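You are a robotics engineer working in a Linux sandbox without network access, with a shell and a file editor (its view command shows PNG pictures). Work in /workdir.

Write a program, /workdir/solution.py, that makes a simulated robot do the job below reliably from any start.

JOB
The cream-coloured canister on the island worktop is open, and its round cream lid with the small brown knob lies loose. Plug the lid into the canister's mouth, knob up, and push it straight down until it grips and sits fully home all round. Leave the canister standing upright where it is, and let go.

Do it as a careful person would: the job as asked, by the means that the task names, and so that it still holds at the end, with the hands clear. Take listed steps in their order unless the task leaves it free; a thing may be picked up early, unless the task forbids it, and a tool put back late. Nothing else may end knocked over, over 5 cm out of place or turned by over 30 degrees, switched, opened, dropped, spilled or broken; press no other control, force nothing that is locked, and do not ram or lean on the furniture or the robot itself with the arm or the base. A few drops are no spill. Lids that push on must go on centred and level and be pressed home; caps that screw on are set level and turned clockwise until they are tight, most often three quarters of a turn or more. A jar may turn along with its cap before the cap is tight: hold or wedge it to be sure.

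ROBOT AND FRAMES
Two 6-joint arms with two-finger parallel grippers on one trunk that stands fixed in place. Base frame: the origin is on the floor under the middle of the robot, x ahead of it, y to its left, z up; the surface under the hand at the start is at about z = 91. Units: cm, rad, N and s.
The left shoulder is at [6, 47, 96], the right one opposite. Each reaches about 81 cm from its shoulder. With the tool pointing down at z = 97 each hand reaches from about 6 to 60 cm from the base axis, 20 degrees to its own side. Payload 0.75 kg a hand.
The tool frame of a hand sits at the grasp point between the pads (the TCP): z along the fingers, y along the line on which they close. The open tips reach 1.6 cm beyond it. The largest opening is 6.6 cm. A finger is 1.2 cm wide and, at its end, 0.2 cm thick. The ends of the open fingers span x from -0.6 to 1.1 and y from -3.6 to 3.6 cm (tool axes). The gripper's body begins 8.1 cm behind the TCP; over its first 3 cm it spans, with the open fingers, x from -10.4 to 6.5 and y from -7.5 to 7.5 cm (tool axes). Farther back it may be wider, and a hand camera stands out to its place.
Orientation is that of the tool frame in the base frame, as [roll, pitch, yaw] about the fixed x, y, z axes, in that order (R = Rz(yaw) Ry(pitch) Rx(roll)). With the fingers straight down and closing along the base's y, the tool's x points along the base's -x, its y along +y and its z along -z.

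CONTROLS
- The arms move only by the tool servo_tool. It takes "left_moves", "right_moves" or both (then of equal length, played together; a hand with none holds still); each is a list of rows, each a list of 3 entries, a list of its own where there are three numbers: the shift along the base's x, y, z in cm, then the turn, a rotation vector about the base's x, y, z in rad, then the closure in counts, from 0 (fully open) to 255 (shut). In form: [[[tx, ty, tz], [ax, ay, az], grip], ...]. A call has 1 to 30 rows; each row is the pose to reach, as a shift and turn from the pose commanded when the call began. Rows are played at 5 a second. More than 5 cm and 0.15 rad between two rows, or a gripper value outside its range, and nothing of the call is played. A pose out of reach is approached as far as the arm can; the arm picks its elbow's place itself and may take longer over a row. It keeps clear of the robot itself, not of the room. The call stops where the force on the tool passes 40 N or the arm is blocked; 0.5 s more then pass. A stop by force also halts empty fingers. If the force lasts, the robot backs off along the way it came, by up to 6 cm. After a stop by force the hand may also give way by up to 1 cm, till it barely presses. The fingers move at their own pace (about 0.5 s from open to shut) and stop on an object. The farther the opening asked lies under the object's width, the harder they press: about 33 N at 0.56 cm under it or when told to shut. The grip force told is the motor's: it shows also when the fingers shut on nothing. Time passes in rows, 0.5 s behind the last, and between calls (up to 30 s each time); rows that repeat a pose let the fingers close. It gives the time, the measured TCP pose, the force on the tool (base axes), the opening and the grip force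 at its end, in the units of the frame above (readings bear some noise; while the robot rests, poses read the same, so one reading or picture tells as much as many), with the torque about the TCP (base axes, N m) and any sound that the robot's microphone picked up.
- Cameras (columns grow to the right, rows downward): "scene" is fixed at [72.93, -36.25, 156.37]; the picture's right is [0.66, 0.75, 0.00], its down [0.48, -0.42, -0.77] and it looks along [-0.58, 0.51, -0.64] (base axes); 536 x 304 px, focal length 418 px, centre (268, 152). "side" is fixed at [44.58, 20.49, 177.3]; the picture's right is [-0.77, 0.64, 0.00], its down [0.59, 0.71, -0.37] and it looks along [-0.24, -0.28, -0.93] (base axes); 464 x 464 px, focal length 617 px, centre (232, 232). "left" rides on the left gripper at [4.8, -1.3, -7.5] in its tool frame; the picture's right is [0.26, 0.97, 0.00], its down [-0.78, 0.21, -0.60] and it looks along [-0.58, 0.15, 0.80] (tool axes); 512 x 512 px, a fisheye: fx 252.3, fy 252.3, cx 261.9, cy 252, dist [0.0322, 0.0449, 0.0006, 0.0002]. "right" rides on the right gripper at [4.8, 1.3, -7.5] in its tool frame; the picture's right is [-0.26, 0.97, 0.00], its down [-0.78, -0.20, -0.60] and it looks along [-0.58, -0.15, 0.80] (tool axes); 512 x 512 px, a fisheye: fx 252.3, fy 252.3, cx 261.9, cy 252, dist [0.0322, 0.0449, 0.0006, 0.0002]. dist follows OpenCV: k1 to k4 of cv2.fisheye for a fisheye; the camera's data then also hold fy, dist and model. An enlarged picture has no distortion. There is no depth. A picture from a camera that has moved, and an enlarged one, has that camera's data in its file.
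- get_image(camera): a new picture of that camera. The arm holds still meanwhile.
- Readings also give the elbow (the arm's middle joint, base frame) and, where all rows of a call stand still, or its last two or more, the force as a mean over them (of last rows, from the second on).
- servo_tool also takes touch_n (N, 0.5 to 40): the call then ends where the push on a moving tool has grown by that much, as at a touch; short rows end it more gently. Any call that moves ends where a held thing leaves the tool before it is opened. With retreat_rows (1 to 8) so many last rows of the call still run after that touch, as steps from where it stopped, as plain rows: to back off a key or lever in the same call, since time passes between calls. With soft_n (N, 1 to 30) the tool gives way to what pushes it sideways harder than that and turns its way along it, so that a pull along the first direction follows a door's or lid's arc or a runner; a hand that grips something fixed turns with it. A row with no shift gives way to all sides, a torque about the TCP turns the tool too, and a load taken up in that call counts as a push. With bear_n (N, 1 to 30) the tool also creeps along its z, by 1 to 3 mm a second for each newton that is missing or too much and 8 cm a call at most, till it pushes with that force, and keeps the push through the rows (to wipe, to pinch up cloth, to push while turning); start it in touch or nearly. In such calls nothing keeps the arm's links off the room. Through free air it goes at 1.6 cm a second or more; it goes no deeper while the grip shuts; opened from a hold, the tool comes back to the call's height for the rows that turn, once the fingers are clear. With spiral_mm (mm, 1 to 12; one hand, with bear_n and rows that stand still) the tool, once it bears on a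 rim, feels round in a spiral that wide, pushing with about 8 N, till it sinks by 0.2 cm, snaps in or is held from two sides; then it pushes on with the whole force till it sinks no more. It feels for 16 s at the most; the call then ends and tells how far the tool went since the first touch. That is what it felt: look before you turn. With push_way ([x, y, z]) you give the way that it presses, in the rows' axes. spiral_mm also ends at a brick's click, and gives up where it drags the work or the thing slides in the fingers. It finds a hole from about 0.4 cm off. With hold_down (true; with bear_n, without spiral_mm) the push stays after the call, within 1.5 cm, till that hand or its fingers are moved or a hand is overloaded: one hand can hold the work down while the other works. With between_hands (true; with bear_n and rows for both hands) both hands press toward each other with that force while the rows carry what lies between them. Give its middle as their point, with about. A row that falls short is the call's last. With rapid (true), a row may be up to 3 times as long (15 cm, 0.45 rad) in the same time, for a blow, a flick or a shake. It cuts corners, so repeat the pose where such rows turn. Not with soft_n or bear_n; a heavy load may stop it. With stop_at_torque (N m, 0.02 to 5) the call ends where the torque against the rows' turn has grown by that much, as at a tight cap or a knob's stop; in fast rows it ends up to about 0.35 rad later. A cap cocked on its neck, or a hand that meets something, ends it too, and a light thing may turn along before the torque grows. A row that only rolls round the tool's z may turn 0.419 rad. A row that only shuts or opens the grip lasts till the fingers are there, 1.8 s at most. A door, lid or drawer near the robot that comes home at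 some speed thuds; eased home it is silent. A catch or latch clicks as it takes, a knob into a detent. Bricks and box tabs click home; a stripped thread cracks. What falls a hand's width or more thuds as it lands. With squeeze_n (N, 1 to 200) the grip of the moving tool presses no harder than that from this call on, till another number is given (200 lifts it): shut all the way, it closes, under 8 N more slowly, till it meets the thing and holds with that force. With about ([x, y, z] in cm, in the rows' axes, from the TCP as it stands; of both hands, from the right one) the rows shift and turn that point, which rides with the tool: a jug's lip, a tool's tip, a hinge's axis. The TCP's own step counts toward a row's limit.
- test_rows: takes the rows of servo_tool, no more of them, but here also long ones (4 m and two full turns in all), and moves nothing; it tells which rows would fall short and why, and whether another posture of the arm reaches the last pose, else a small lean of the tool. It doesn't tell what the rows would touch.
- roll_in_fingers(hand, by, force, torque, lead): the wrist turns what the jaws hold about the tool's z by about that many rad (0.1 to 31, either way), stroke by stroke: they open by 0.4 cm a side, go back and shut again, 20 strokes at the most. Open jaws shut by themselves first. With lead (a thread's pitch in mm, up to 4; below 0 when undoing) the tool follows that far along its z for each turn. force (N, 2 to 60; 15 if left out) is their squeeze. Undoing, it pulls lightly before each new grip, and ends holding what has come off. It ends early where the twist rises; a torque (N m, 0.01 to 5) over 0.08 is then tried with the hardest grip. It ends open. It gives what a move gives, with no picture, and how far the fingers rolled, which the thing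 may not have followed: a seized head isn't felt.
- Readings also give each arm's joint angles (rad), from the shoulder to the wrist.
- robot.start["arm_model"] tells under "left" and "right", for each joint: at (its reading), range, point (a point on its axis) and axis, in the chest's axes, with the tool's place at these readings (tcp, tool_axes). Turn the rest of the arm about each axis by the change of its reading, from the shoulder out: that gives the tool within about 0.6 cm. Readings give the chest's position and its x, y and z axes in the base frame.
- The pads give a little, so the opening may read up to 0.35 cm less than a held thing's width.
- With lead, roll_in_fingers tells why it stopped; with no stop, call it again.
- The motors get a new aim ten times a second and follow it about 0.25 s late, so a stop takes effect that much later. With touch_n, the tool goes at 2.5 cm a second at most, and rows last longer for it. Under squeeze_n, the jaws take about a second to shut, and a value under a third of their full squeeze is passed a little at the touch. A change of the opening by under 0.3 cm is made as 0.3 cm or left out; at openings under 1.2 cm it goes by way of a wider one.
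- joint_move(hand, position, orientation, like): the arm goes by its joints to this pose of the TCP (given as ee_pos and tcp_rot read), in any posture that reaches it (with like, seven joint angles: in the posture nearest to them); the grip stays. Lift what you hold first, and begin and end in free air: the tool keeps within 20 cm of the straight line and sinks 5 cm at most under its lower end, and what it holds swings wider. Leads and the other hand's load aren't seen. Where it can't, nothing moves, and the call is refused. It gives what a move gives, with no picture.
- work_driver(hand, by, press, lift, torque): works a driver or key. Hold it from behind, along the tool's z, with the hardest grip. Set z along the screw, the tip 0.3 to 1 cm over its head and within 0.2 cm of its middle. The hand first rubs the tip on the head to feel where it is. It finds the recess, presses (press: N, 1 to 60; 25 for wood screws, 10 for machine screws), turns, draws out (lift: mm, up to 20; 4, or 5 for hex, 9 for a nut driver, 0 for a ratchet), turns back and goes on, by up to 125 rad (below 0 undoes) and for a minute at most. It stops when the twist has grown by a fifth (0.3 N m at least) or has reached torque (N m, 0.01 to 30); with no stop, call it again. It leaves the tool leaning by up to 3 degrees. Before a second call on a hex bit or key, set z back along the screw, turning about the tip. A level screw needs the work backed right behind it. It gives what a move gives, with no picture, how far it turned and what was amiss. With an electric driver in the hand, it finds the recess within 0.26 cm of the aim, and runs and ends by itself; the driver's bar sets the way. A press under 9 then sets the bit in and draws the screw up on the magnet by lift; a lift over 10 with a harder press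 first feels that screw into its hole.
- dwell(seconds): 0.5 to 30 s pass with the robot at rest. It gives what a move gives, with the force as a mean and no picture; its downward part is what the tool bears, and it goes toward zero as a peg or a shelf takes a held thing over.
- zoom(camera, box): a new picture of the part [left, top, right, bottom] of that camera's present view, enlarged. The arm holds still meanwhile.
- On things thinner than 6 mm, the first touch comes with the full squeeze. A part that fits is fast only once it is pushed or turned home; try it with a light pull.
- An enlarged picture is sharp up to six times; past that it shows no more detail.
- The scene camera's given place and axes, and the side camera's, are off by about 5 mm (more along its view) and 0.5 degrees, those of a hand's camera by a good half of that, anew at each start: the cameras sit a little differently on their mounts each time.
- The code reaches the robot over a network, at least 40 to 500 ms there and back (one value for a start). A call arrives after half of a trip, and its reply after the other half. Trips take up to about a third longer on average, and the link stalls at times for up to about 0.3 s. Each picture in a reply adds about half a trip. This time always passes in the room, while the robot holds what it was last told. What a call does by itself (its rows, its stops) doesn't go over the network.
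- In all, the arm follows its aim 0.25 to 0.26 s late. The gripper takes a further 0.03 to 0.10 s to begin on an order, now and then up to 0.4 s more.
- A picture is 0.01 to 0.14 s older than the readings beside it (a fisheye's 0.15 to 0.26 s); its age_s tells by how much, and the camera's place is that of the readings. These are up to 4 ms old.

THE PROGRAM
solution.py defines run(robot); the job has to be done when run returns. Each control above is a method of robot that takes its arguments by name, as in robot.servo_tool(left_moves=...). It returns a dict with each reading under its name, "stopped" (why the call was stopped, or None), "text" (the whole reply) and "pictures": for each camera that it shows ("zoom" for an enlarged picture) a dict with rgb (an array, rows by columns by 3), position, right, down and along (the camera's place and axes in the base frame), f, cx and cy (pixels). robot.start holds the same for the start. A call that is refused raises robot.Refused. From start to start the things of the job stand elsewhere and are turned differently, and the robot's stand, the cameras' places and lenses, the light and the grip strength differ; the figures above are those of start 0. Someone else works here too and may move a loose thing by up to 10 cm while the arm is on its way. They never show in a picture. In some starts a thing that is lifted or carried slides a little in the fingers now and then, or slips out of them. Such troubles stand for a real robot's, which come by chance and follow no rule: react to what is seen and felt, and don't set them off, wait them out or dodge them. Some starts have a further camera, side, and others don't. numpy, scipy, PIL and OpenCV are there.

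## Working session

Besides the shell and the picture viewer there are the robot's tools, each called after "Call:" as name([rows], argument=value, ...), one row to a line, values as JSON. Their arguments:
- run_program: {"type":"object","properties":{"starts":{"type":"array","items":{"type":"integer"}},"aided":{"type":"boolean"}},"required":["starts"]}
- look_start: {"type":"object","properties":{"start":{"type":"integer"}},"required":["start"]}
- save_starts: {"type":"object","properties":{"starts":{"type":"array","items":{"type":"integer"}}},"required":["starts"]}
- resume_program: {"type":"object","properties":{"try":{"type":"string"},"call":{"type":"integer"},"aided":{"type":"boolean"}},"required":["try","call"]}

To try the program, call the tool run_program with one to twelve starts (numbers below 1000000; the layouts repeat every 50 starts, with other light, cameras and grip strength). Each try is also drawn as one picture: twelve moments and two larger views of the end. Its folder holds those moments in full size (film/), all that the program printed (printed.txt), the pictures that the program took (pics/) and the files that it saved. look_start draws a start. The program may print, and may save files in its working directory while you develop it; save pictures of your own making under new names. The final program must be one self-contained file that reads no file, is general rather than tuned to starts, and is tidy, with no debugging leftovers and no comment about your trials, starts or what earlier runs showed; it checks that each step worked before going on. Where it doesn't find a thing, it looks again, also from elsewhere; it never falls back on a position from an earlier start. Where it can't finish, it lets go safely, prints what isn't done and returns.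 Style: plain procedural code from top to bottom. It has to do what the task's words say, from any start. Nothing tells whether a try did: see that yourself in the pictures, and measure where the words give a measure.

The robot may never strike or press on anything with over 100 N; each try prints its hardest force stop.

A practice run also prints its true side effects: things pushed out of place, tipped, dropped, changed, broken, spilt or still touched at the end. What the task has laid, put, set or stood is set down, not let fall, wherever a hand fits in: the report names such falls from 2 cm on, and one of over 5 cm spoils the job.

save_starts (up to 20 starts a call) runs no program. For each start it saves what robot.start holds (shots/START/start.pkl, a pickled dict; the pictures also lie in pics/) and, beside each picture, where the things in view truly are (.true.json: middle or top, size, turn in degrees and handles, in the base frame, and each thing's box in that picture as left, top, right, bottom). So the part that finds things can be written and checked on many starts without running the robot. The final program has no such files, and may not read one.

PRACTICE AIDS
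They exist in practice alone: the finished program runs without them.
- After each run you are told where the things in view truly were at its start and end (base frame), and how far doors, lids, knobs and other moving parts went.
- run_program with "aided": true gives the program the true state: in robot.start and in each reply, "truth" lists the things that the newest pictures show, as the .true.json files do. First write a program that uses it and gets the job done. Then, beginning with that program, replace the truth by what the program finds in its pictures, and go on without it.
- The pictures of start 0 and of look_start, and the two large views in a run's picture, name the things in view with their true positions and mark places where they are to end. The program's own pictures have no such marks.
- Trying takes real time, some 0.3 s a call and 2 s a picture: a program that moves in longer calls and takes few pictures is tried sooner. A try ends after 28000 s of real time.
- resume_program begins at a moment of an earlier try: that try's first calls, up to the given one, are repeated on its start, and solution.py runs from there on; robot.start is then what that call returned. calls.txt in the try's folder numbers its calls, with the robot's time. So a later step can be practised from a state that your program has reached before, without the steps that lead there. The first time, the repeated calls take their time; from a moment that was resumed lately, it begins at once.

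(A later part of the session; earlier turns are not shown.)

View /workdir/my/m.png

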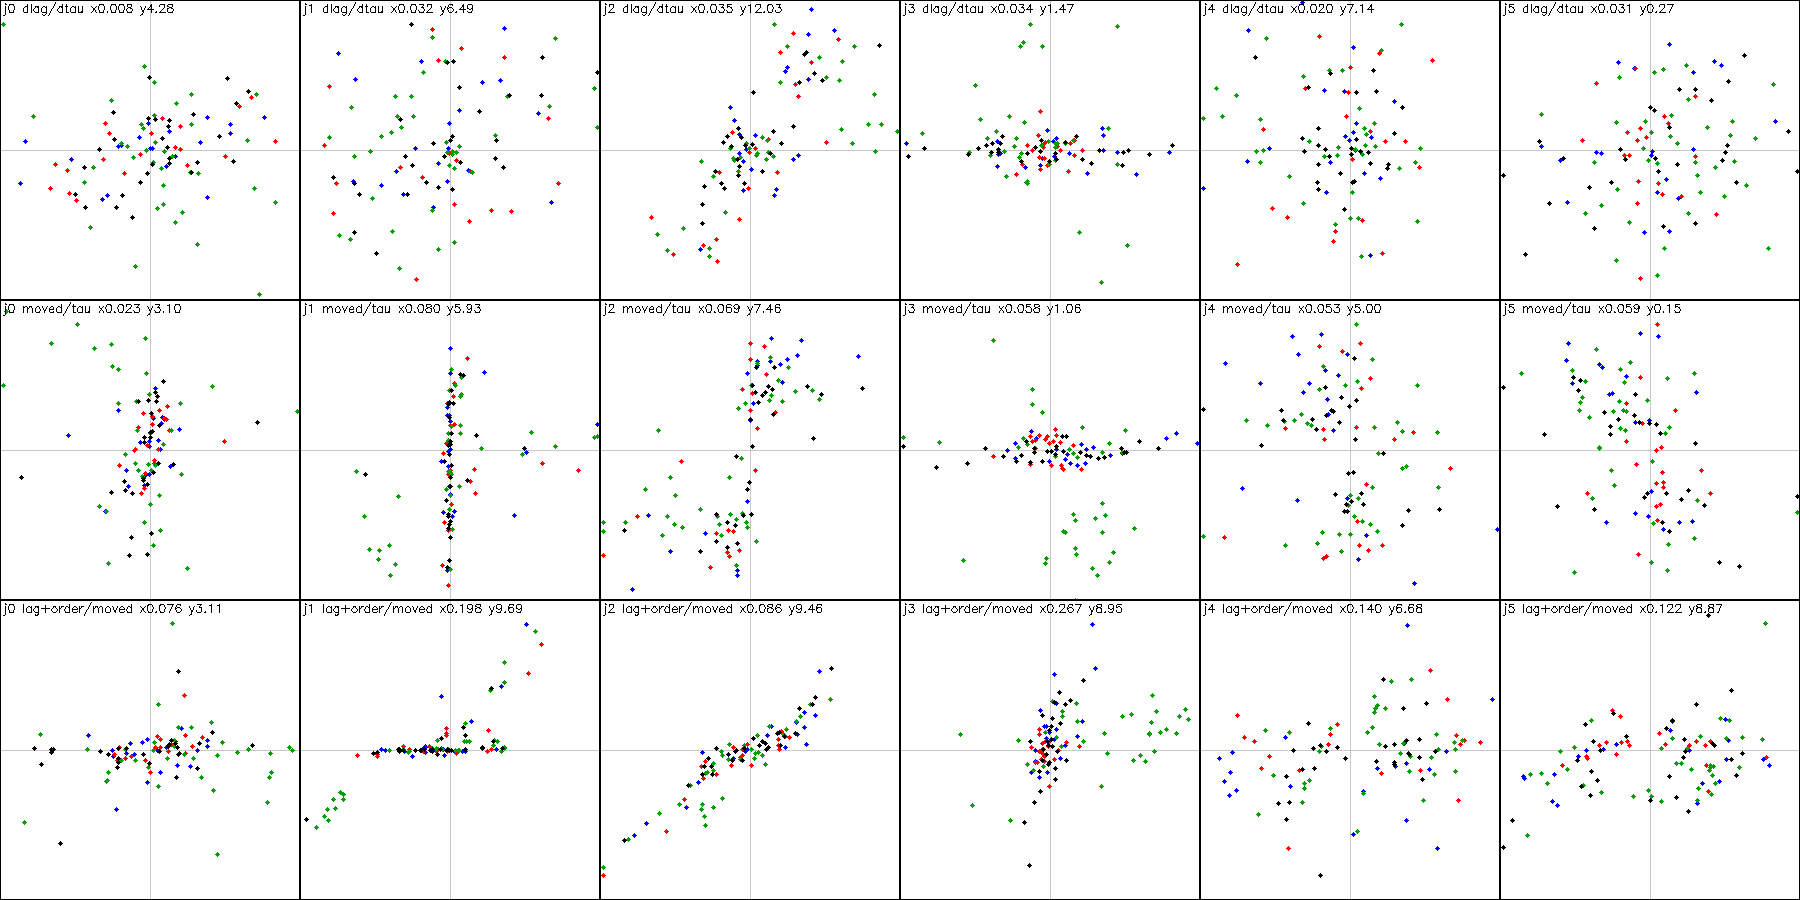

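```bash
cd /workdir && ls && cat build.sh && cat src/a_head.py src/c_arm.py
```

```text
__pycache__
an1.py
an2.py
an3.py
build.sh
calib.py
common.py
dv.py
exp1.py
final.py
lib0.py
ls_starts.py
mont.py
mv.py
my
pics
reach.py
runs
sheet.py
shots
solution.py
src
start0
t1.py
t2.py
t3.py
t4.py
t5.py
t6.py
t7.py
t8.py
t9.py
tplan.py
vt.py
cd /workdir/src; cat a_head.py b_fit.py b_find.py c_arm.py d_job.py > ../final.py; cp ../final.py ../solution.py; [ "$1" = final ] || cat z_debug.py >> ../solution.py; cd ..; python3 -m py_compile solution.py; wc -l final.py
"""Put the knobbed lid on the open canister and press it home.

Lengths are in cm and angles in rad, in the robot's base frame, unless said otherwise.
"""
import cv2
import numpy as np
from scipy import ndimage
from scipy.spatial.transform import Rotation

UP = np.array([0.0, 0.0, 1.0])
OTHER = {"left": "right", "right": "left"}

# The things. Profiles are (radius, height) pairs, with heights from the middle of the knob.
TABLE_Z = 91.0
RIM_Z = TABLE_Z + 13.5
CAN_RADIUS = 5.3
MOUTH_RADIUS = 5.2
LID_RADIUS = 5.6
KNOB_RADIUS = 1.05
KNOB_HEIGHT = 3.85          # middle of the knob over the lower edge of the lid's skirt
SEAT_DEPTH = 1.4            # the skirt reaches so far under the rim when the lid is home
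LID_PROFILE = np.array([[5.51, -3.85], [5.55, -3.67], [5.51, -2.28], [5.41, -2.09], [4.96, -1.71], [3.0, -1.39],
                        [0.5, -1.25]])
KNOB_PROFILE = np.array([[0.5, -0.6], [1.03, -0.23], [1.07, -0.04], [1.02, 0.29], [0.69, 0.54], [0.1, 0.56]])

# The arms.
JOINTS = [0, 1, 3, 4, 5, 6]                                  # the joints that turn
JOINT_PLAY = np.array([4, 18, 12, 4, 5, 4]) * 1e-3           # half of the friction's dead band
KNOB_IN_TOOL = np.array([0.4, 0.0, 0.8])                     # where the pads hold the knob
MAX_SPAN = 57.5                                              # from shoulder to wrist
TRAVEL_Z = RIM_Z + KNOB_HEIGHT + 4.0                         # a held lid clears the canister
TILTS = np.radians([40, 46, 52, 58, 64])
SWINGS = np.radians([0, -15, 15, -30, 30, -45, 45])
OPEN, AJAR, SHUT = 0, 145, 255
ROUNDS = 6
FINGER_CORNERS = np.array([[-1.23, 3.58, -2.0], [-0.02, 3.26, 1.47], [0.97, 3.29, 1.53], [1.54, 4.7, -1.5]])

# The cameras. A slop tells how far a pose may be off: three shifts, then three turns.
FIXED_CAMERA_SLOP = [0.5, 0.5, 0.5, 0.01, 0.01, 0.01]
HAND_CAMERA_SLOP = [1.0, 1.0, 1.0, 0.06, 0.06, 0.06]
SPREADS = (8.0, 6.0, 5.0, 4.0, 3.0, 2.2, 1.6, 1.2, 1.0, 1.0, 1.0)     # edges are sought so many pixels off
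CELL = 0.35
MAP = np.dstack(np.meshgrid(np.arange(10.0, 90.0, CELL), np.arange(-60.0, 55.0, CELL), indexing="ij"))


class Setback(Exception):
    """A step did not work; the job goes on from a fresh look."""


def turn(vector):
    return Rotation.from_rotvec(vector).as_matrix()


def turn_between(start, goal):
    return Rotation.from_matrix(goal @ start.T).as_rotvec()


def unit(vectors):
    return vectors / (np.linalg.norm(vectors, axis=-1, keepdims=True) + 1e-12)


# ---------------------------------------------------------------- arm geometry

def tool_pose(state, hand):
    reading = state["reading"]
    return (np.array(reading[hand + "_ee_pos"]),
            Rotation.from_euler("xyz", reading[hand + "_tcp_rot"]).as_matrix())


def shoulder(state, hand):
    return np.array(state["model"][hand]["point"][1]) + state["chest"]


def bearing(state, hand, point):
    """Direction and distance of a point from the shoulder, seen from above."""
    dx, dy = point[:2] - shoulder(state, hand)[:2]
    return np.arctan2(dy, dx), np.hypot(dx, dy)


def tool_axes(heading, tilt):
    """Fingers leaning from straight down toward the heading, and closing level."""
    along = np.array([np.sin(tilt) * np.cos(heading), np.sin(tilt) * np.sin(heading), -np.cos(tilt)])
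    across = np.array([-np.sin(heading), np.cos(heading), 0.0])
    return np.column_stack([np.cross(across, along), across, along])


def forward(state, hand, angles):
    """Tool place, tool axes and Jacobian at these joint angles."""
    model = state["model"][hand]
    axes, shift, lines = np.eye(3), state["chest"].copy(), []
    for joint, angle in zip(JOINTS, angles):
        axis, point = unit(np.array(model["axis"][joint])), np.array(model["point"][joint])
        lines.append((axes @ axis, axes @ point + shift))
        step = turn(axis * (angle - model["at"][joint]))
        shift = shift + axes @ (point - step @ point)
        axes = axes @ step
    place = axes @ model["tcp"] + shift
    jacobian = np.array([np.r_[np.cross(axis, place - point), axis] for axis, point in lines]).T
    return place, axes @ np.array(model["tool_axes"]).T, jacobian


def inverse(state, hand, place, axes):
    """Joint angles for a tool pose near the present one."""
    angles = np.array(state["reading"][hand + "_joint angles"])[JOINTS]
    weight = np.array([1, 1, 1, 20, 20, 20])
    for _ in range(20):
        at, at_axes, jacobian = forward(state, hand, angles)
        jacobian = jacobian * weight[:, None]
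        error = np.r_[place - at, turn_between(at_axes, axes)] * weight
        step = np.linalg.solve(jacobian.T @ jacobian + 0.05 * np.eye(6), jacobian.T @ error)
        angles = angles + step / max(1.0, np.abs(step).max() / 0.3)
        if np.abs(step).max() < 2e-5:
            break
    return angles


def swept(state, hand, start, goal, fractions):
    """Places and axes on the way between two poses, going round the shoulder."""
    (angle0, radius0), (angle1, radius1) = bearing(state, hand, start[0]), bearing(state, hand, goal[0])
    angle = angle0 + fractions * (angle1 - angle0)
    radius = radius0 + fractions * (radius1 - radius0)
    x, y, _ = shoulder(state, hand)
    places = np.column_stack([x + radius * np.cos(angle), y + radius * np.sin(angle),
                              start[0][2] + fractions * (goal[0][2] - start[0][2])])
    local0, local1 = turn(-angle0 * UP) @ start[1], turn(-angle1 * UP) @ goal[1]
    return places, turn(np.outer(angle, UP)) @ turn(np.outer(fractions, turn_between(local0, local1))) @ local0


def hand_length(state, hand):
    model = state["model"][hand]
    return np.linalg.norm(np.array(model["tcp"]) - model["point"][5])


def span(state, hand, pose):
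    """How far the wrist is from the shoulder."""
    return np.linalg.norm(pose[0] - hand_length(state, hand) * pose[1][:, 2] - shoulder(state, hand))


def within_reach(state, hand, pose, limit):
    """The pose, drawn toward the shoulder at the same height till the span is within the limit."""
    place, axes = pose
    inward = unit((shoulder(state, hand) - place) * [1, 1, 0])
    for _ in range(80):
        if span(state, hand, (place, axes)) <= limit:
            break
        place = place + 0.5 * inward
    return place, axes


def above(state, hand, pose):
    """The pose at travelling height from which the hand comes down to this one."""
    return within_reach(state, hand, (np.r_[pose[0][:2], max(TRAVEL_Z, pose[0][2])], pose[1]), MAX_SPAN - 1.5)


def holding_pose(knob, axes):
    return knob - axes @ KNOB_IN_TOOL, axes


def standoff(pose, distance):
    return pose[0] - distance * pose[1][:, 2] + 0.25 * distance * UP, pose[1]


def hover_pose(state, hand, can, tilt):
    axes = tool_axes(bearing(state, hand, can)[0], tilt)
    return np.r_[can[:2], TRAVEL_Z], axes


# ---------------------------------------------------------------- planning

def hand_outline():
    """Points on the open gripper and the wrist, in tool axes."""
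    slices = [(1.6, -0.6, 0.6, 3.6), (-1.5, -1.5, 1.5, 4.8), (-5.0, -2.5, 2.5, 6.5), (-8.1, -10.4, 6.5, 7.5),
              (-11.1, -10.4, 6.5, 7.5), (-15.0, -4.5, 4.5, 4.5), (-20.0, -4.5, 4.5, 4.5)]
    return np.array([[x, y, z] for z, low, high, half in slices
                     for x in np.linspace(low, high, 4) for y in np.linspace(-half, half, 5)])


HAND_OUTLINE = hand_outline()


def clearance(state, hand, start, goal, can):
    """Least distance of the gripper, the forearm and a held lid from the canister on this way."""
    places, axes = swept(state, hand, start, goal, np.linspace(0, 1, 7))
    wrists = places - hand_length(state, hand) * axes[:, :, 2]
    inward = unit((shoulder(state, hand) - wrists) * [1, 1, 0])
    forearm = np.concatenate([wrists + k * (inward - 0.15 * UP) for k in range(0, 31, 5)])
    gripper = (places[:, None] + HAND_OUTLINE @ axes.transpose(0, 2, 1)).reshape(-1, 3)
    skirt = places + axes @ KNOB_IN_TOOL - KNOB_HEIGHT * UP

    def distance(points, radius):
        beside = np.linalg.norm(points[:, :2] - can[:2], axis=1) - CAN_RADIUS - radius
        return np.maximum(beside, points[:, 2] - RIM_Z).min()

    return min(distance(gripper, 0.0), distance(forearm, 0.0) - 3.5, distance(skirt, LID_RADIUS))


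def stretch_cost(state, hand, pose):
    length = span(state, hand, pose)
    return np.inf if length > MAX_SPAN else 0.4 * max(0.0, length - 54.0)


def closeness_cost(distance):
    return np.inf if distance < 0.8 else max(0.0, 4.0 - distance)


def best_grip(state, hand, knob, can, tilts, to_place):
    """Cost and pose of the easiest grip on the knob; to_place, it must also reach over the canister."""
    best = np.inf, None
    for tilt in tilts:
        tilt_cost = 6.0 * (tilt - TILTS[0])
        if to_place:
            tilt_cost += stretch_cost(state, hand, hover_pose(state, hand, can, tilt))
        for swing in SWINGS:
            pose = holding_pose(knob, tool_axes(bearing(state, hand, knob)[0] + swing, tilt))
            cost = tilt_cost + 1.5 * abs(swing) + stretch_cost(state, hand, pose)
            if cost < best[0] and knob[2] < RIM_Z:
                cost += closeness_cost(min(clearance(state, hand, pose, above(state, hand, pose), can),
                                           clearance(state, hand, pose, standoff(pose, 6.0), can)))
            if cost < best[0]:
                best = cost, pose
    return best


def tilt_of(pose):
    return np.arccos(-pose[1][2, 2])


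def plan(state, knob, can, spots):
    """The hand, its grip and where it sets the lid down for the other hand (None: on the canister)."""
    best = np.inf, None
    for hand in OTHER:
        cost, grip = best_grip(state, hand, knob, can, TILTS, True)
        if cost < best[0]:
            best = cost, (hand, grip, None)
    placer = min(OTHER, key=lambda hand: bearing(state, hand, can)[1])
    for giver in OTHER:
        grips = [best_grip(state, giver, knob, can, [tilt], False) for tilt in TILTS]
        least = 2.0 + min(cost for cost, _ in grips)
        for spot in spots if least < best[0] else []:
            onward = 0.05 * np.linalg.norm(spot - knob) + best_grip(state, placer, spot, can, TILTS, True)[0]
            for tilt, (cost, grip) in zip(TILTS, grips):
                cost += 2.0 + onward
                if cost >= best[0]:
                    continue
                laying_cost, laying = best_grip(state, giver, spot, can, [tilt], False)
                cost += laying_cost - 6.0 * (tilt - TILTS[0])
                if cost < best[0] and knob[2] < RIM_Z:
                    cost += closeness_cost(clearance(state, giver, grip, laying, can))
                if cost < best[0]:
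                    best = cost, (giver, grip, laying)
    if best[1] is None:
        raise Setback("there is no clear way to bring the lid to the canister")
    return best[1]


# ---------------------------------------------------------------- moving

def play_rows(state, hand, shifts, turns):
    rows = [[shift.tolist(), rotation.tolist(), state["grip"][hand]] for shift, rotation in zip(shifts, turns)]
    try:
        reply = state["robot"].servo_tool(**{hand + "_moves": rows})
    except state["robot"].Refused as refusal:
        raise Setback(f"a move was refused: {refusal}")
    state["reading"] = reply
    state["snapped"] = state["snapped"] or "snap" in reply["text"]
    if reply["stopped"]:
        state["slack"][hand][:] = 0.0
        raise Setback(f"a move was stopped: {reply['stopped']}")


def travel(state, hand, goal, stride=2.4):
    """A smooth move that ends within a centimetre or so of the goal."""
    start = tool_pose(state, hand)
    distance = np.linalg.norm(goal[0] - start[0])
    angle = np.linalg.norm(turn_between(start[1], goal[1]))
    count = int(np.ceil(max(distance / stride, angle / 0.06, 2)))
    time = np.arange(1, count + 1) / count
    places, axes = swept(state, hand, start, goal, time - 0.5 * np.sin(2 * np.pi * time) / (2 * np.pi))
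    origin = start
    for part in np.array_split(np.arange(count), (count + 29) // 30):
        play_rows(state, hand, places[part] - origin[0], Rotation.from_matrix(axes[part] @ origin[1].T).as_rotvec())
        origin = places[part[-1]], axes[part[-1]]
    places, axes = swept(state, hand, start, goal, np.array([max(0.0, 1.0 - 4.0 / (distance + 1e-6)), 1.0]))
    last_stretch = inverse(state, hand, places[1], axes[1]) - inverse(state, hand, places[0], axes[0])
    state["slack"][hand] = np.clip(state["slack"][hand] * (distance < 4.0) + last_stretch / JOINT_PLAY, -1, 1)


def nudge(state, hand, goal):
    """A short move that also takes up the dead band of each joint that has to turn back."""
    angles = inverse(state, hand, *tool_pose(state, hand))
    place, axes, jacobian = forward(state, hand, angles)
    wanted = inverse(state, hand, *goal) - angles
    wanted[np.abs(wanted) * np.maximum(np.linalg.norm(jacobian[:3], axis=0), 5.0) < 0.025] = 0.0
    way = np.sign(wanted)
    order = wanted + np.abs(way) * (1.15 * way - state["slack"][hand]) * JOINT_PLAY * 0.5
    new_place, new_axes, _ = forward(state, hand, angles + order)
    shift, rotation = new_place - place, turn_between(axes, new_axes)
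    count = int(np.clip(np.ceil(max(np.linalg.norm(shift) / 0.7, np.linalg.norm(rotation) / 0.04)), 1, 30))
    fractions = np.arange(1, count + 1) / count
    play_rows(state, hand, np.outer(fractions, shift), np.outer(fractions, rotation))
    moved = inverse(state, hand, *tool_pose(state, hand)) - angles
    state["slack"][hand] = np.clip(state["slack"][hand] + (order - moved) / JOINT_PLAY, -1, 1)


def settle(state, hand, goal, tolerance, tries=6):
    """Nudges till the readings are at the goal, to the tolerance sideways and twice that in height."""
    for _ in range(tries):
        place, axes = tool_pose(state, hand)
        error = goal[0] - place
        if (np.hypot(*error[:2]) < tolerance and abs(error[2]) < 2 * tolerance
                and np.linalg.norm(turn_between(axes, goal[1])) < 0.02):
            break
        nudge(state, hand, goal)


def set_grip(state, hand, grip):
    state["grip"][hand] = grip
    play_rows(state, hand, np.zeros((3, 3)), np.zeros((3, 3)))


def rest(state):
    """Lets the arms come to rest, so that pictures and readings agree."""
    state["reading"] = state["robot"].dwell(seconds=0.5)


def holds_knob(state, hand):
    return state["grip"][hand] == SHUT and 1.4 < state["reading"][hand + "_gripper_width"] < 2.5


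def rise(state, hand):
    """Up to travelling height, unless the hand is there already."""
    pose = tool_pose(state, hand)
    if pose[0][2] < TRAVEL_Z - 1.5:
        travel(state, hand, above(state, hand, pose))
        settle(state, hand, above(state, hand, pose), 0.7, 2)


def park(state, hand):
    """Out of the other arm's way, high and in front of its own shoulder."""
    rise(state, hand)
    place = tool_pose(state, hand)[0]
    side = np.sign(shoulder(state, hand)[1])
    if side * place[1] < 36.0:
        goal = np.r_[shoulder(state, hand)[:2] + [26.0, -5.0 * side], TRAVEL_Z + 5.0]
        travel(state, hand, (goal, tool_axes(bearing(state, hand, goal)[0], np.radians(25))), stride=3.0)


def lookout_pose(state, hand, point):
    """A pose from which the hand's camera looks down at the point, past the fingertips."""
    heading = bearing(state, hand, point)[0]
    axes = tool_axes(heading, np.radians(55))
    place = np.r_[point[:2] - 18.0 * np.array([np.cos(heading), np.sin(heading)]), RIM_Z + 15.0]
    return within_reach(state, hand, (place, axes), MAX_SPAN - 2.0)
```

```bash
cd /workdir && cat src/d_job.py src/z_debug.py
```

```text
# ---------------------------------------------------------------- looking

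def look(state, camera):
    return make_view(camera, state["robot"].get_image(camera=camera)["pictures"][camera])


def enlarged(state, camera, box):
    view = make_view(camera, state["robot"].zoom(camera=camera, box=box)["pictures"]["zoom"])
    view["box"] = box
    return view


def close_ups(state, views, centre, radius):
    """Enlarged views of a ball, from those of the cameras that have its middle in their picture."""
    enlargements = []
    for view in views:
        if in_picture(view, project(view, centre), 0):
            ball = centre + radius * np.concatenate([np.roll(circle(12), k, axis=1) for k in range(3)])
            pixels = np.clip(project(view, ball), 0, view["image"].shape[1::-1])
            box = np.r_[pixels.min(axis=0), pixels.max(axis=0)].astype(int).tolist()
            enlargements.append(enlarged(state, view["camera"], box))
    return enlargements


def best_guesses(guesses, count):
    places = []
    for _, place in sorted(guesses, key=lambda guess: -guess[0]):
        if all(np.linalg.norm(place - other) > 3.0 for other in places):
            places.append(place)
    return places[:count]


def shows_lid(seen):
    return any(share["lid"] > 0.4 and share["lid"] + share["knob"] > 0.85 for share in seen)


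def spot_lid(state, views):
    """The lid, on the worktop or on the canister, or None where these views don't show it."""
    for height, slop in ((TABLE_Z + KNOB_HEIGHT, [2, 2, 0.1, 0.02, 0.02, 0]), (RIM_Z + 3.2, [2, 2, 0.8, 0.08, 0.08, 0])):
        for guess in best_guesses([guess for view in views for guess in knob_guesses(view, height)], 2):
            zooms = close_ups(state, views, guess - 2.0 * UP, 8.5)
            if zooms:
                bodies, _, seen = fit_lid(zooms, {}, guess, np.eye(3), slop, 2.0)
                if shows_lid(seen) and abs(bodies["lid"]["place"][2] - height) < 2.5 * slop[2]:
                    return bodies["lid"]
    return None


def fit_canister(zooms, place, lid=None):
    """The canister near this place, or None where the views don't show it."""
    bodies = {"can": placed(place, np.eye(3), [2, 2, 0, 0, 0, 0])}
    if lid is not None:
        bodies["lid"] = dict(lid)
    search(zooms, bodies, "can" if lid is None else "lid", 3.0)
    for view, share in zip(zooms, fit(zooms, bodies)[1]):
        view["shows_can"] = share["wall"] > 0.3 and share["mouth" if lid is None else "lid"] > 0.5
    return bodies["can"] if any(view["shows_can"] for view in zooms) else None


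def spot_canister(state, views):
    """The open canister, or None where these views don't show it."""
    for guess in best_guesses([guess for view in views for guess in mouth_guesses(view)], 4):
        zooms = close_ups(state, views, guess - 3.0 * UP, 10.0)
        can = fit_canister(zooms, guess) if zooms else None
        if can is not None:
            return can
    return None


def find(state, spot, name):
    """Looks for a thing with every camera; moves the free arms aside, then over the worktop, to see more."""
    free = [hand for hand in OTHER if not holds_knob(state, hand)]
    for stage in range(4):
        for hand in free if stage else []:
            if stage == 1:
                park(state, hand)
            else:
                ahead = np.array([50.0, np.sign(shoulder(state, hand)[1]) * (28.0, 8.0)[stage - 2], RIM_Z])
                travel(state, hand, lookout_pose(state, hand, ahead), stride=3.0)
        rest(state)
        for cameras in [state["fixed"]] + [[hand] for hand in free if stage]:
            thing = spot(state, [look(state, camera) for camera in cameras])
            if thing is not None:
                return thing
    raise Setback(f"the {name} is not to be seen")


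def note_fingertips(state, hand, view):
    """Learns from the open fingers' outline where the grasp point truly is, as seen from the hand's camera."""
    if state["fingertips"][hand][0] < 0.8:
        camera = dict(view, slop=np.zeros(6))
        bodies = {"hand": placed(*tool_pose(state, hand), [0.3, 0.3, 0.3, 0.005, 0.005, 0.005])}
        search([camera], bodies, "hand", 0.8)
        share = fit([camera], bodies, SPREADS[2:])[1][0]["fingers"]
        grasp_point = bodies["hand"]["place"] if share > 0.45 else tool_pose(state, hand)[0]
        if share > state["fingertips"][hand][0]:
            state["fingertips"][hand] = share, (grasp_point - view["place"]) @ view["axes"]


def sight_lid(state, hand, lid, distance):
    """The lid as the hand's camera sees it, and the shift that would bring its knob between the pads."""
    rest(state)
    view = dict(look(state, hand), slop=np.zeros(6))
    note_fingertips(state, hand, view)
    slop = [1.5, 1.5, 1.5, 0.06, 0.06, 0]
    bodies, _, seen = fit_lid([view], {}, lid["place"], lid["axes"], slop, distance)
    if not shows_lid(seen):
        for guess in best_guesses(knob_guesses(view, lid["place"][2]), 3):
            bodies, _, seen = fit_lid([view], {}, guess, np.eye(3), slop, 1.5)
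            if shows_lid(seen):
                break
        else:
            raise Setback("the hand's camera does not show the lid")
    pads = view["place"] + view["axes"] @ state["fingertips"][hand][1] + tool_pose(state, hand)[1] @ KNOB_IN_TOOL
    return bodies["lid"], bodies["lid"]["place"] - pads


def fit_on_canister(lid, can):
    """Height of the skirt over the rim, its distance from the canister's axis, and the lid's lean."""
    offset = lid["place"] - KNOB_HEIGHT * lid["axes"][:, 2] - can["place"]
    return offset[2], np.hypot(*offset[:2]), np.arccos(np.clip(lid["axes"][2, 2], -1, 1))


def watch(state, views, can, knob, axes, distance):
    """The lid and the canister, measured in new pictures from the cameras that were set on the canister."""
    rest(state)
    views = [dict(enlarged(state, view["camera"], view["box"]),
                  **placed(view["place"], view["axes"], [0.08, 0.08, 0.08, 0.003, 0.003, 0.003])) for view in views]
    others = {"can": placed(can["place"], np.eye(3), [0.4, 0.4, 0, 0, 0, 0])}
    bodies, _, seen = fit_lid(views, others, knob, axes, [1, 1, 1, 0.1, 0.1, 0], distance)
    if not any(share["lid"] > 0.5 and max(share["mouth"], share["wall"]) > 0.5 for share in seen):
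        raise Setback("the lid and the canister are not where they should be")
    return bodies["lid"], bodies["can"]


def set_cameras_on(state, hand, can, lid=None):
    """Brings the free hand's camera near; gives the canister and the views that show it, with their true poses."""
    observer = OTHER[hand]
    rise(state, observer)
    travel(state, observer, lookout_pose(state, observer, can["place"]), stride=3.0)
    rest(state)
    views = [look(state, camera) for camera in [observer] + state["fixed"]]
    zooms = close_ups(state, views, can["place"] + 1.5 * UP, 10.5)
    can = fit_canister(zooms, can["place"], lid)
    if can is None:
        raise Setback("the canister is not where it was")
    return [view for view in zooms if view["shows_can"]], can


# ---------------------------------------------------------------- taking the lid and putting it down

def approach(state, hand, grip, can):
    """To a hand's breadth from the knob, coming down only if the canister has stayed where it was."""
    park(state, OTHER[hand])
    rise(state, hand)
    near = standoff(grip, 6.0)
    travel(state, hand, above(state, hand, near), stride=3.0)
    if grip[0][2] < RIM_Z:
        now = spot_canister(state, [look(state, camera) for camera in state["fixed"]])
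        if now is not None and np.linalg.norm(now["place"] - can["place"]) > 2.5:
            raise Setback("the canister has been moved")
    travel(state, hand, near)


def grasp(state, hand, axes, lid, shift):
    """Steers the open fingers round the knob by the hand's camera, and shuts them."""
    for distance in (3.0, 1.0):
        settle(state, hand, standoff((tool_pose(state, hand)[0] + shift, axes), distance), 0.15, 3)
        lid, shift = sight_lid(state, hand, lid, 0.0)
    for _ in range(6):
        if np.linalg.norm(shift) > 4.0:
            raise Setback("the lid has been moved")
        settle(state, hand, (tool_pose(state, hand)[0] + shift, axes), 0.08, 2)
        lid, shift = sight_lid(state, hand, lid, 0.0)
        if np.hypot(*shift[:2]) < 0.2 and abs(shift[2]) < 0.13:
            break
    if np.linalg.norm(shift) > 0.35:
        raise Setback("the fingers did not get round the knob")
    set_grip(state, hand, SHUT)
    if not holds_knob(state, hand):
        raise Setback("the fingers did not close on the knob")
    state["taken_at"] = tool_pose(state, hand)


def fetch(state, lid, can):
    """Takes the lid by its knob. Gives the hand, and the pose at which it must hand the lid over, if any."""
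    spots = free_spots([look(state, camera) for camera in state["fixed"] + list(OTHER)], lid["place"], can["place"])
    for _ in range(3):
        planned = lid["place"]
        hand, grip, laying = plan(state, planned, can["place"], spots)
        approach(state, hand, grip, can)
        lid, shift = sight_lid(state, hand, lid, 2.5)
        if np.linalg.norm((lid["place"] - planned)[:2]) < 2.5:
            grasp(state, hand, grip[1], lid, shift)
            return hand, laying
        lid["place"][2] = planned[2]
    raise Setback("the lid does not stay in its place")


def let_go(state, hand):
    """Opens a little and lifts the fingertips first, so that they can't drag the lid along."""
    set_grip(state, hand, AJAR)
    place, axes = tool_pose(state, hand)
    settle(state, hand, (place + 0.8 * UP, axes), 0.2, 2)
    set_grip(state, hand, OPEN)
    travel(state, hand, standoff(tool_pose(state, hand), 7.0))


def lay_down(state, hand, goal):
    """Carries the lid to this pose, lowers it till the worktop takes it, and lets go."""
    height = goal[0][2]
    place, axes = tool_pose(state, hand)
    settle(state, hand, (np.r_[place[:2], max(place[2], height + 2.5)], axes), 0.4, 2)
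    travel(state, hand, (np.r_[goal[0][:2], max(place[2], height + 2.5)], goal[1]), stride=1.6)
    settle(state, hand, (goal[0] + 1.2 * UP, goal[1]), 0.3, 3)
    stalls = 0
    for _ in range(10):
        before = tool_pose(state, hand)[0][2]
        nudge(state, hand, (np.r_[goal[0][:2], before - 0.35], goal[1]))
        now = tool_pose(state, hand)[0][2]
        stalls = stalls + 1 if before - now < 0.12 and now < height + 0.8 else 0
        if stalls == 2 or now < height - 1.2:
            break
    let_go(state, hand)


# ---------------------------------------------------------------- putting the lid on

def carry_over(state, hand, can):
    """Waits beside the canister while the cameras are set on it, then holds the lid over its mouth."""
    tilt = tilt_of(state["taken_at"])
    hover = hover_pose(state, hand, can["place"], tilt)
    if span(state, hand, hover) > MAX_SPAN + 0.7:
        return None, can
    rise(state, hand)
    heading, distance = bearing(state, hand, can["place"])
    back = min(12.0, distance - 22.0) * np.array([np.cos(heading), np.sin(heading), 0.0])
    travel(state, hand, (hover[0] - back, hover[1]))
    views, can = set_cameras_on(state, hand, can)
    hover = hover_pose(state, hand, can["place"], tilt)
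    settle(state, hand, (hover[0] - back, hover[1]), 0.6, 2)
    travel(state, hand, holding_pose(*hover), stride=1.5)
    return views, can


def centred_pose(state, hand, lid, can, gap, level):
    """The tool's pose with the skirt over the mouth at this gap, and with the lid levelled if asked."""
    place, axes = tool_pose(state, hand)
    skirt = lid["place"] - KNOB_HEIGHT * lid["axes"][:, 2]
    rotation = turn(np.cross(lid["axes"][:, 2], UP) * level)
    return can["place"] + gap * UP + rotation @ (place - skirt), rotation @ axes


def lower_onto_rim(state, hand, views, can):
    """Centres, levels and lowers the lid, a look before each step, till its skirt is round the rim."""
    place, axes = tool_pose(state, hand)
    lid, can = watch(state, views, can, place + axes @ KNOB_IN_TOOL, np.eye(3), 2.0)
    stalls = 0
    for _ in range(45):
        gap, offset, lean = fit_on_canister(lid, can)
        place, axes = tool_pose(state, hand)
        if gap < -0.55 and offset < 0.4:
            return lid, can
        if gap < 0.3 and (stalls >= 4 or offset > 0.3 or lean > 0.08):
            stalls = 0
            settle(state, hand, (place + 1.8 * UP, axes), 0.3, 3)
        elif gap < 0.3:
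            nudge(state, hand, centred_pose(state, hand, lid, can, gap - 0.4, False))
            stalls += tool_pose(state, hand)[0][2] > place[2] - 0.15
        elif lean > 0.035 or offset > 0.1 + 0.25 * max(0.0, gap - 0.9):
            safe = 0.6 + LID_RADIUS * lean + 0.5 * offset
            settle(state, hand, centred_pose(state, hand, lid, can, max(min(gap, 3.0), safe), lean > 0.02), 0.06, 3)
        else:
            lower = 0.55 * gap if gap > 1.1 else gap - 0.5
            nudge(state, hand, centred_pose(state, hand, lid, can, lower, gap > 1.5 and lean > 0.02))
        new_place, new_axes = tool_pose(state, hand)
        rotation = new_axes @ axes.T
        lid, can = watch(state, views, can, new_place + rotation @ (lid["place"] - place), rotation @ lid["axes"], 0.0)
    raise Setback("the lid did not go over the rim")


def press_home(state, hand):
    """Pushes straight down till the lid snaps home, and a little more; then takes the push off."""
    start = tool_pose(state, hand)[0]
    state["snapped"], pushed = False, 0.0
    while pushed < 8.0 and state["reading"][hand + "_ft_force"][2] < 30.0:
        last = state["snapped"]
        drift = np.clip((start - tool_pose(state, hand)[0]) * [1, 1, 0], -0.15, 0.15)
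        play_rows(state, hand, [drift - 0.5 * UP], np.zeros((1, 3)))
        pushed += 0.5
        if last:
            break
    play_rows(state, hand, np.outer(np.linspace(0.25, 1.0, 4), (pushed - 0.5) * UP), np.zeros((4, 3)))
    state["slack"][hand][:] = 0.0


def is_home(state, lid, can):
    gap, offset, lean = fit_on_canister(lid, can)
    return gap < (0.25 if state["snapped"] else 0.08) - SEAT_DEPTH and offset < 0.4 and lean < 0.04


# ---------------------------------------------------------------- the job

def holder(state):
    return next((hand for hand in OTHER if holds_knob(state, hand)), None)


def work(state):
    """One round, from a fresh look at how things stand. Tells whether the lid is home at its end."""
    rest(state)
    hand, entered = holder(state), False
    if hand is None:
        for hand in OTHER:
            if state["grip"][hand] != OPEN:
                set_grip(state, hand, OPEN)
            rise(state, hand)
        lid = find(state, spot_lid, "lid")
        if lid["place"][2] < RIM_Z:
            can = find(state, spot_canister, "canister")
        else:
            hand = min(OTHER, key=lambda hand: bearing(state, hand, lid["place"])[1])
            park(state, hand)
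            views, can = set_cameras_on(state, hand, placed(np.r_[lid["place"][:2], RIM_Z], np.eye(3), []), lid)
            lid, can = watch(state, views, can, lid["place"], lid["axes"], 2.0)
            if is_home(state, lid, can):
                return True
            gap, offset, lean = fit_on_canister(lid, can)
            entered = gap < -0.3 and offset < 0.4 and lean < 0.09
        hand, laying = fetch(state, lid, can)
        if laying is not None and not entered:
            lay_down(state, hand, (np.r_[laying[0][:2], laying[0][2] + state["taken_at"][0][2] - holding_pose(lid["place"], laying[1])[0][2]], laying[1]))
            park(state, hand)
            return False
    if entered:
        press_home(state, hand)
        let_go(state, hand)
        return False
    rise(state, hand)
    views, can = carry_over(state, hand, find(state, spot_canister, "canister"))
    if views is None:
        lay_down(state, hand, state["taken_at"])
        return False
    lid, can = lower_onto_rim(state, hand, views, can)
    press_home(state, hand)
    let_go(state, hand)
    lid, can = watch(state, views, can, can["place"] + (KNOB_HEIGHT - SEAT_DEPTH) * UP, np.eye(3), 0.0)
    return is_home(state, lid, can)


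def run(robot):
    state = {"robot": robot, "reading": robot.start, "model": robot.start["arm_model"],
             "chest": np.array(robot.start["chest position"]),
             "fixed": [camera for camera in robot.start["pictures"] if camera not in OTHER],
             "slack": {hand: np.zeros(6) for hand in OTHER}, "grip": dict.fromkeys(OTHER, OPEN),
             "fingertips": dict.fromkeys(OTHER, (-1.0, None)), "snapped": False, "taken_at": None}
    for hand in OTHER:
        note_fingertips(state, hand, make_view(hand, robot.start["pictures"][hand]))
    for _ in range(ROUNDS):
        try:
            if work(state):
                print("The lid is home on the canister.")
                return
        except Setback as reason:
            print(f"Starting over: {reason}.")
    print("Not done: the lid is not seen to be home on the canister.")


import pickle, functools, traceback
_T = {}; _LOG = []; _REC = []; _S = {}
def _upd(r):
    for t in (r.get('truth') or []):
        if t['name'] in ('lid', 'canister'): _T[t['name']] = t
    if 't' in r: _S['t'] = r['t']
    return r
def _tr():
    l, c = _T.get('lid'), _T.get('canister')
    return (f" | L{l['centre']}/{l['tilt']}" if l else '') + (f" C{c['centre'][:2]}/{c['tilt']}" if c else '')
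def _say(*a): _LOG.append(f"{_S.get('t',0):.0f} " + ' '.join(str(x) for x in a) + _tr())
class _Spy:
    def __init__(s, r): s.r = r; s.start = _upd(r.start); s.Refused = r.Refused
    def __getattr__(s, n):
        return lambda **k: _upd(getattr(s.r, n)(**k))
def _wrap(name, after):
    f = globals()[name]
    def g(*a, **k):
        out = f(*a, **k); after(out, *a, **k); return out
    globals()[name] = g
def _pack(v): return {**{k: v[k] for k in ('camera', 'place', 'axes', 'believed', 'slop')}, 'lens': {**v['lens'], 'rgb': cv2.imencode('.png', v['lens']['rgb'])[1]}}
def _sh(seen): return ' '.join('/'.join(str(int(100 * s[k])) for k in ('knob', 'lid', 'mouth', 'wall')) for s in seen)
def _a(out, views, others, *rest_):
    _S['seen'] = _sh(out[2]); _REC.append(dict(kind='lid', t=_S.get('t'), views=[_pack(v) for v in views], others=others, args=rest_, out=out, truth=dict(_T)))
_wrap('fit_lid', _a)
def _a(out, zooms, place, lid=None):
    _say(' fit_can', place.round(1), out and out['place'].round(2), [(v['camera'], int(v['shows_can'])) for v in zooms])
    _REC.append(dict(kind='can', t=_S.get('t'), views=[_pack(v) for v in zooms], place=place, lid=lid, out=out, truth=dict(_T)))
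_wrap('fit_canister', _a)
_wrap('spot_lid', lambda o, st, v: _say('spot_lid', [x['camera'] for x in v], o and o['place'].round(1), _S.get('seen')))
_wrap('plan', lambda o, st, k, c, sp: _say('PLAN', o[0], round(np.degrees(tilt_of(o[1]))), o[2] and o[2][0].round(1), len(sp)))
_wrap('sight_lid', lambda o, st, h, l, d: _say(' sight', o[1].round(2), _S['seen'], 'fing %.2f' % st['fingertips'][h][0]))
def _a(o, st, v, *r):
    g, off, ln = fit_on_canister(*o); e = ''
    if 'lid' in _T and 'canister' in _T:
        e = (o[0]['place'] - 1.65 * o[0]['axes'][:, 2] - o[1]['place'] - (np.array(_T['lid']['centre']) - np.r_[_T['canister']['centre'][:2], RIM_Z])).round(2)
    _say(' watch gap %.2f off %.2f lean %.1f' % (g, off, np.degrees(ln)), 'err', e, _S['seen'])
_wrap('watch', _a)
for _n in ('set_grip', 'rise', 'press_home', 'let_go', 'lay_down', 'carry_over', 'approach'):
    _wrap(_n, lambda o, st, h, *r, _n=_n: _say(_n, h, st['reading'][h + '_ee_pos'], 'F', st['reading'][h + '_ft_force'], 'w', st['reading'][h + '_gripper_width'], 'snap' * st['snapped']))
_MOV = []
_play = play_rows
def play_rows(state, hand, shifts, turns):
    b = state['reading']
    try: _play(state, hand, shifts, turns)
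    finally:
        pick = lambda r: {k[len(hand) + 1:]: v for k, v in r.items() if k.startswith(hand)}
        _MOV.append(dict(t=_S.get('t'), hand=hand, n=len(shifts), shift=np.array(shifts[-1]), turn=np.array(turns[-1]), before=pick(b), after=pick(state['reading']), by=traceback.extract_stack()[-2].name, ctx=[f.name for f in traceback.extract_stack()[-6:-1]], heard=state['reading'].get('heard'), truth=dict(_T)))
        if state['reading'].get('heard'): _say('HEARD', state['reading']['heard'])
_work = work
def work(state):
    try: return _work(state)
    except Setback as e: _say('SETBACK', e, [f.name for f in traceback.extract_tb(e.__traceback__)][2:]); raise
_run = run
def run(robot):
    try: _run(_Spy(robot))
    finally:
        open('log.txt', 'w').write('\n'.join(_LOG) + '\n')
        pickle.dump(dict(rec=_REC, mov=_MOV, model=robot.start['arm_model'], chest=robot.start['chest position']), open('data.pkl', 'wb'))
```

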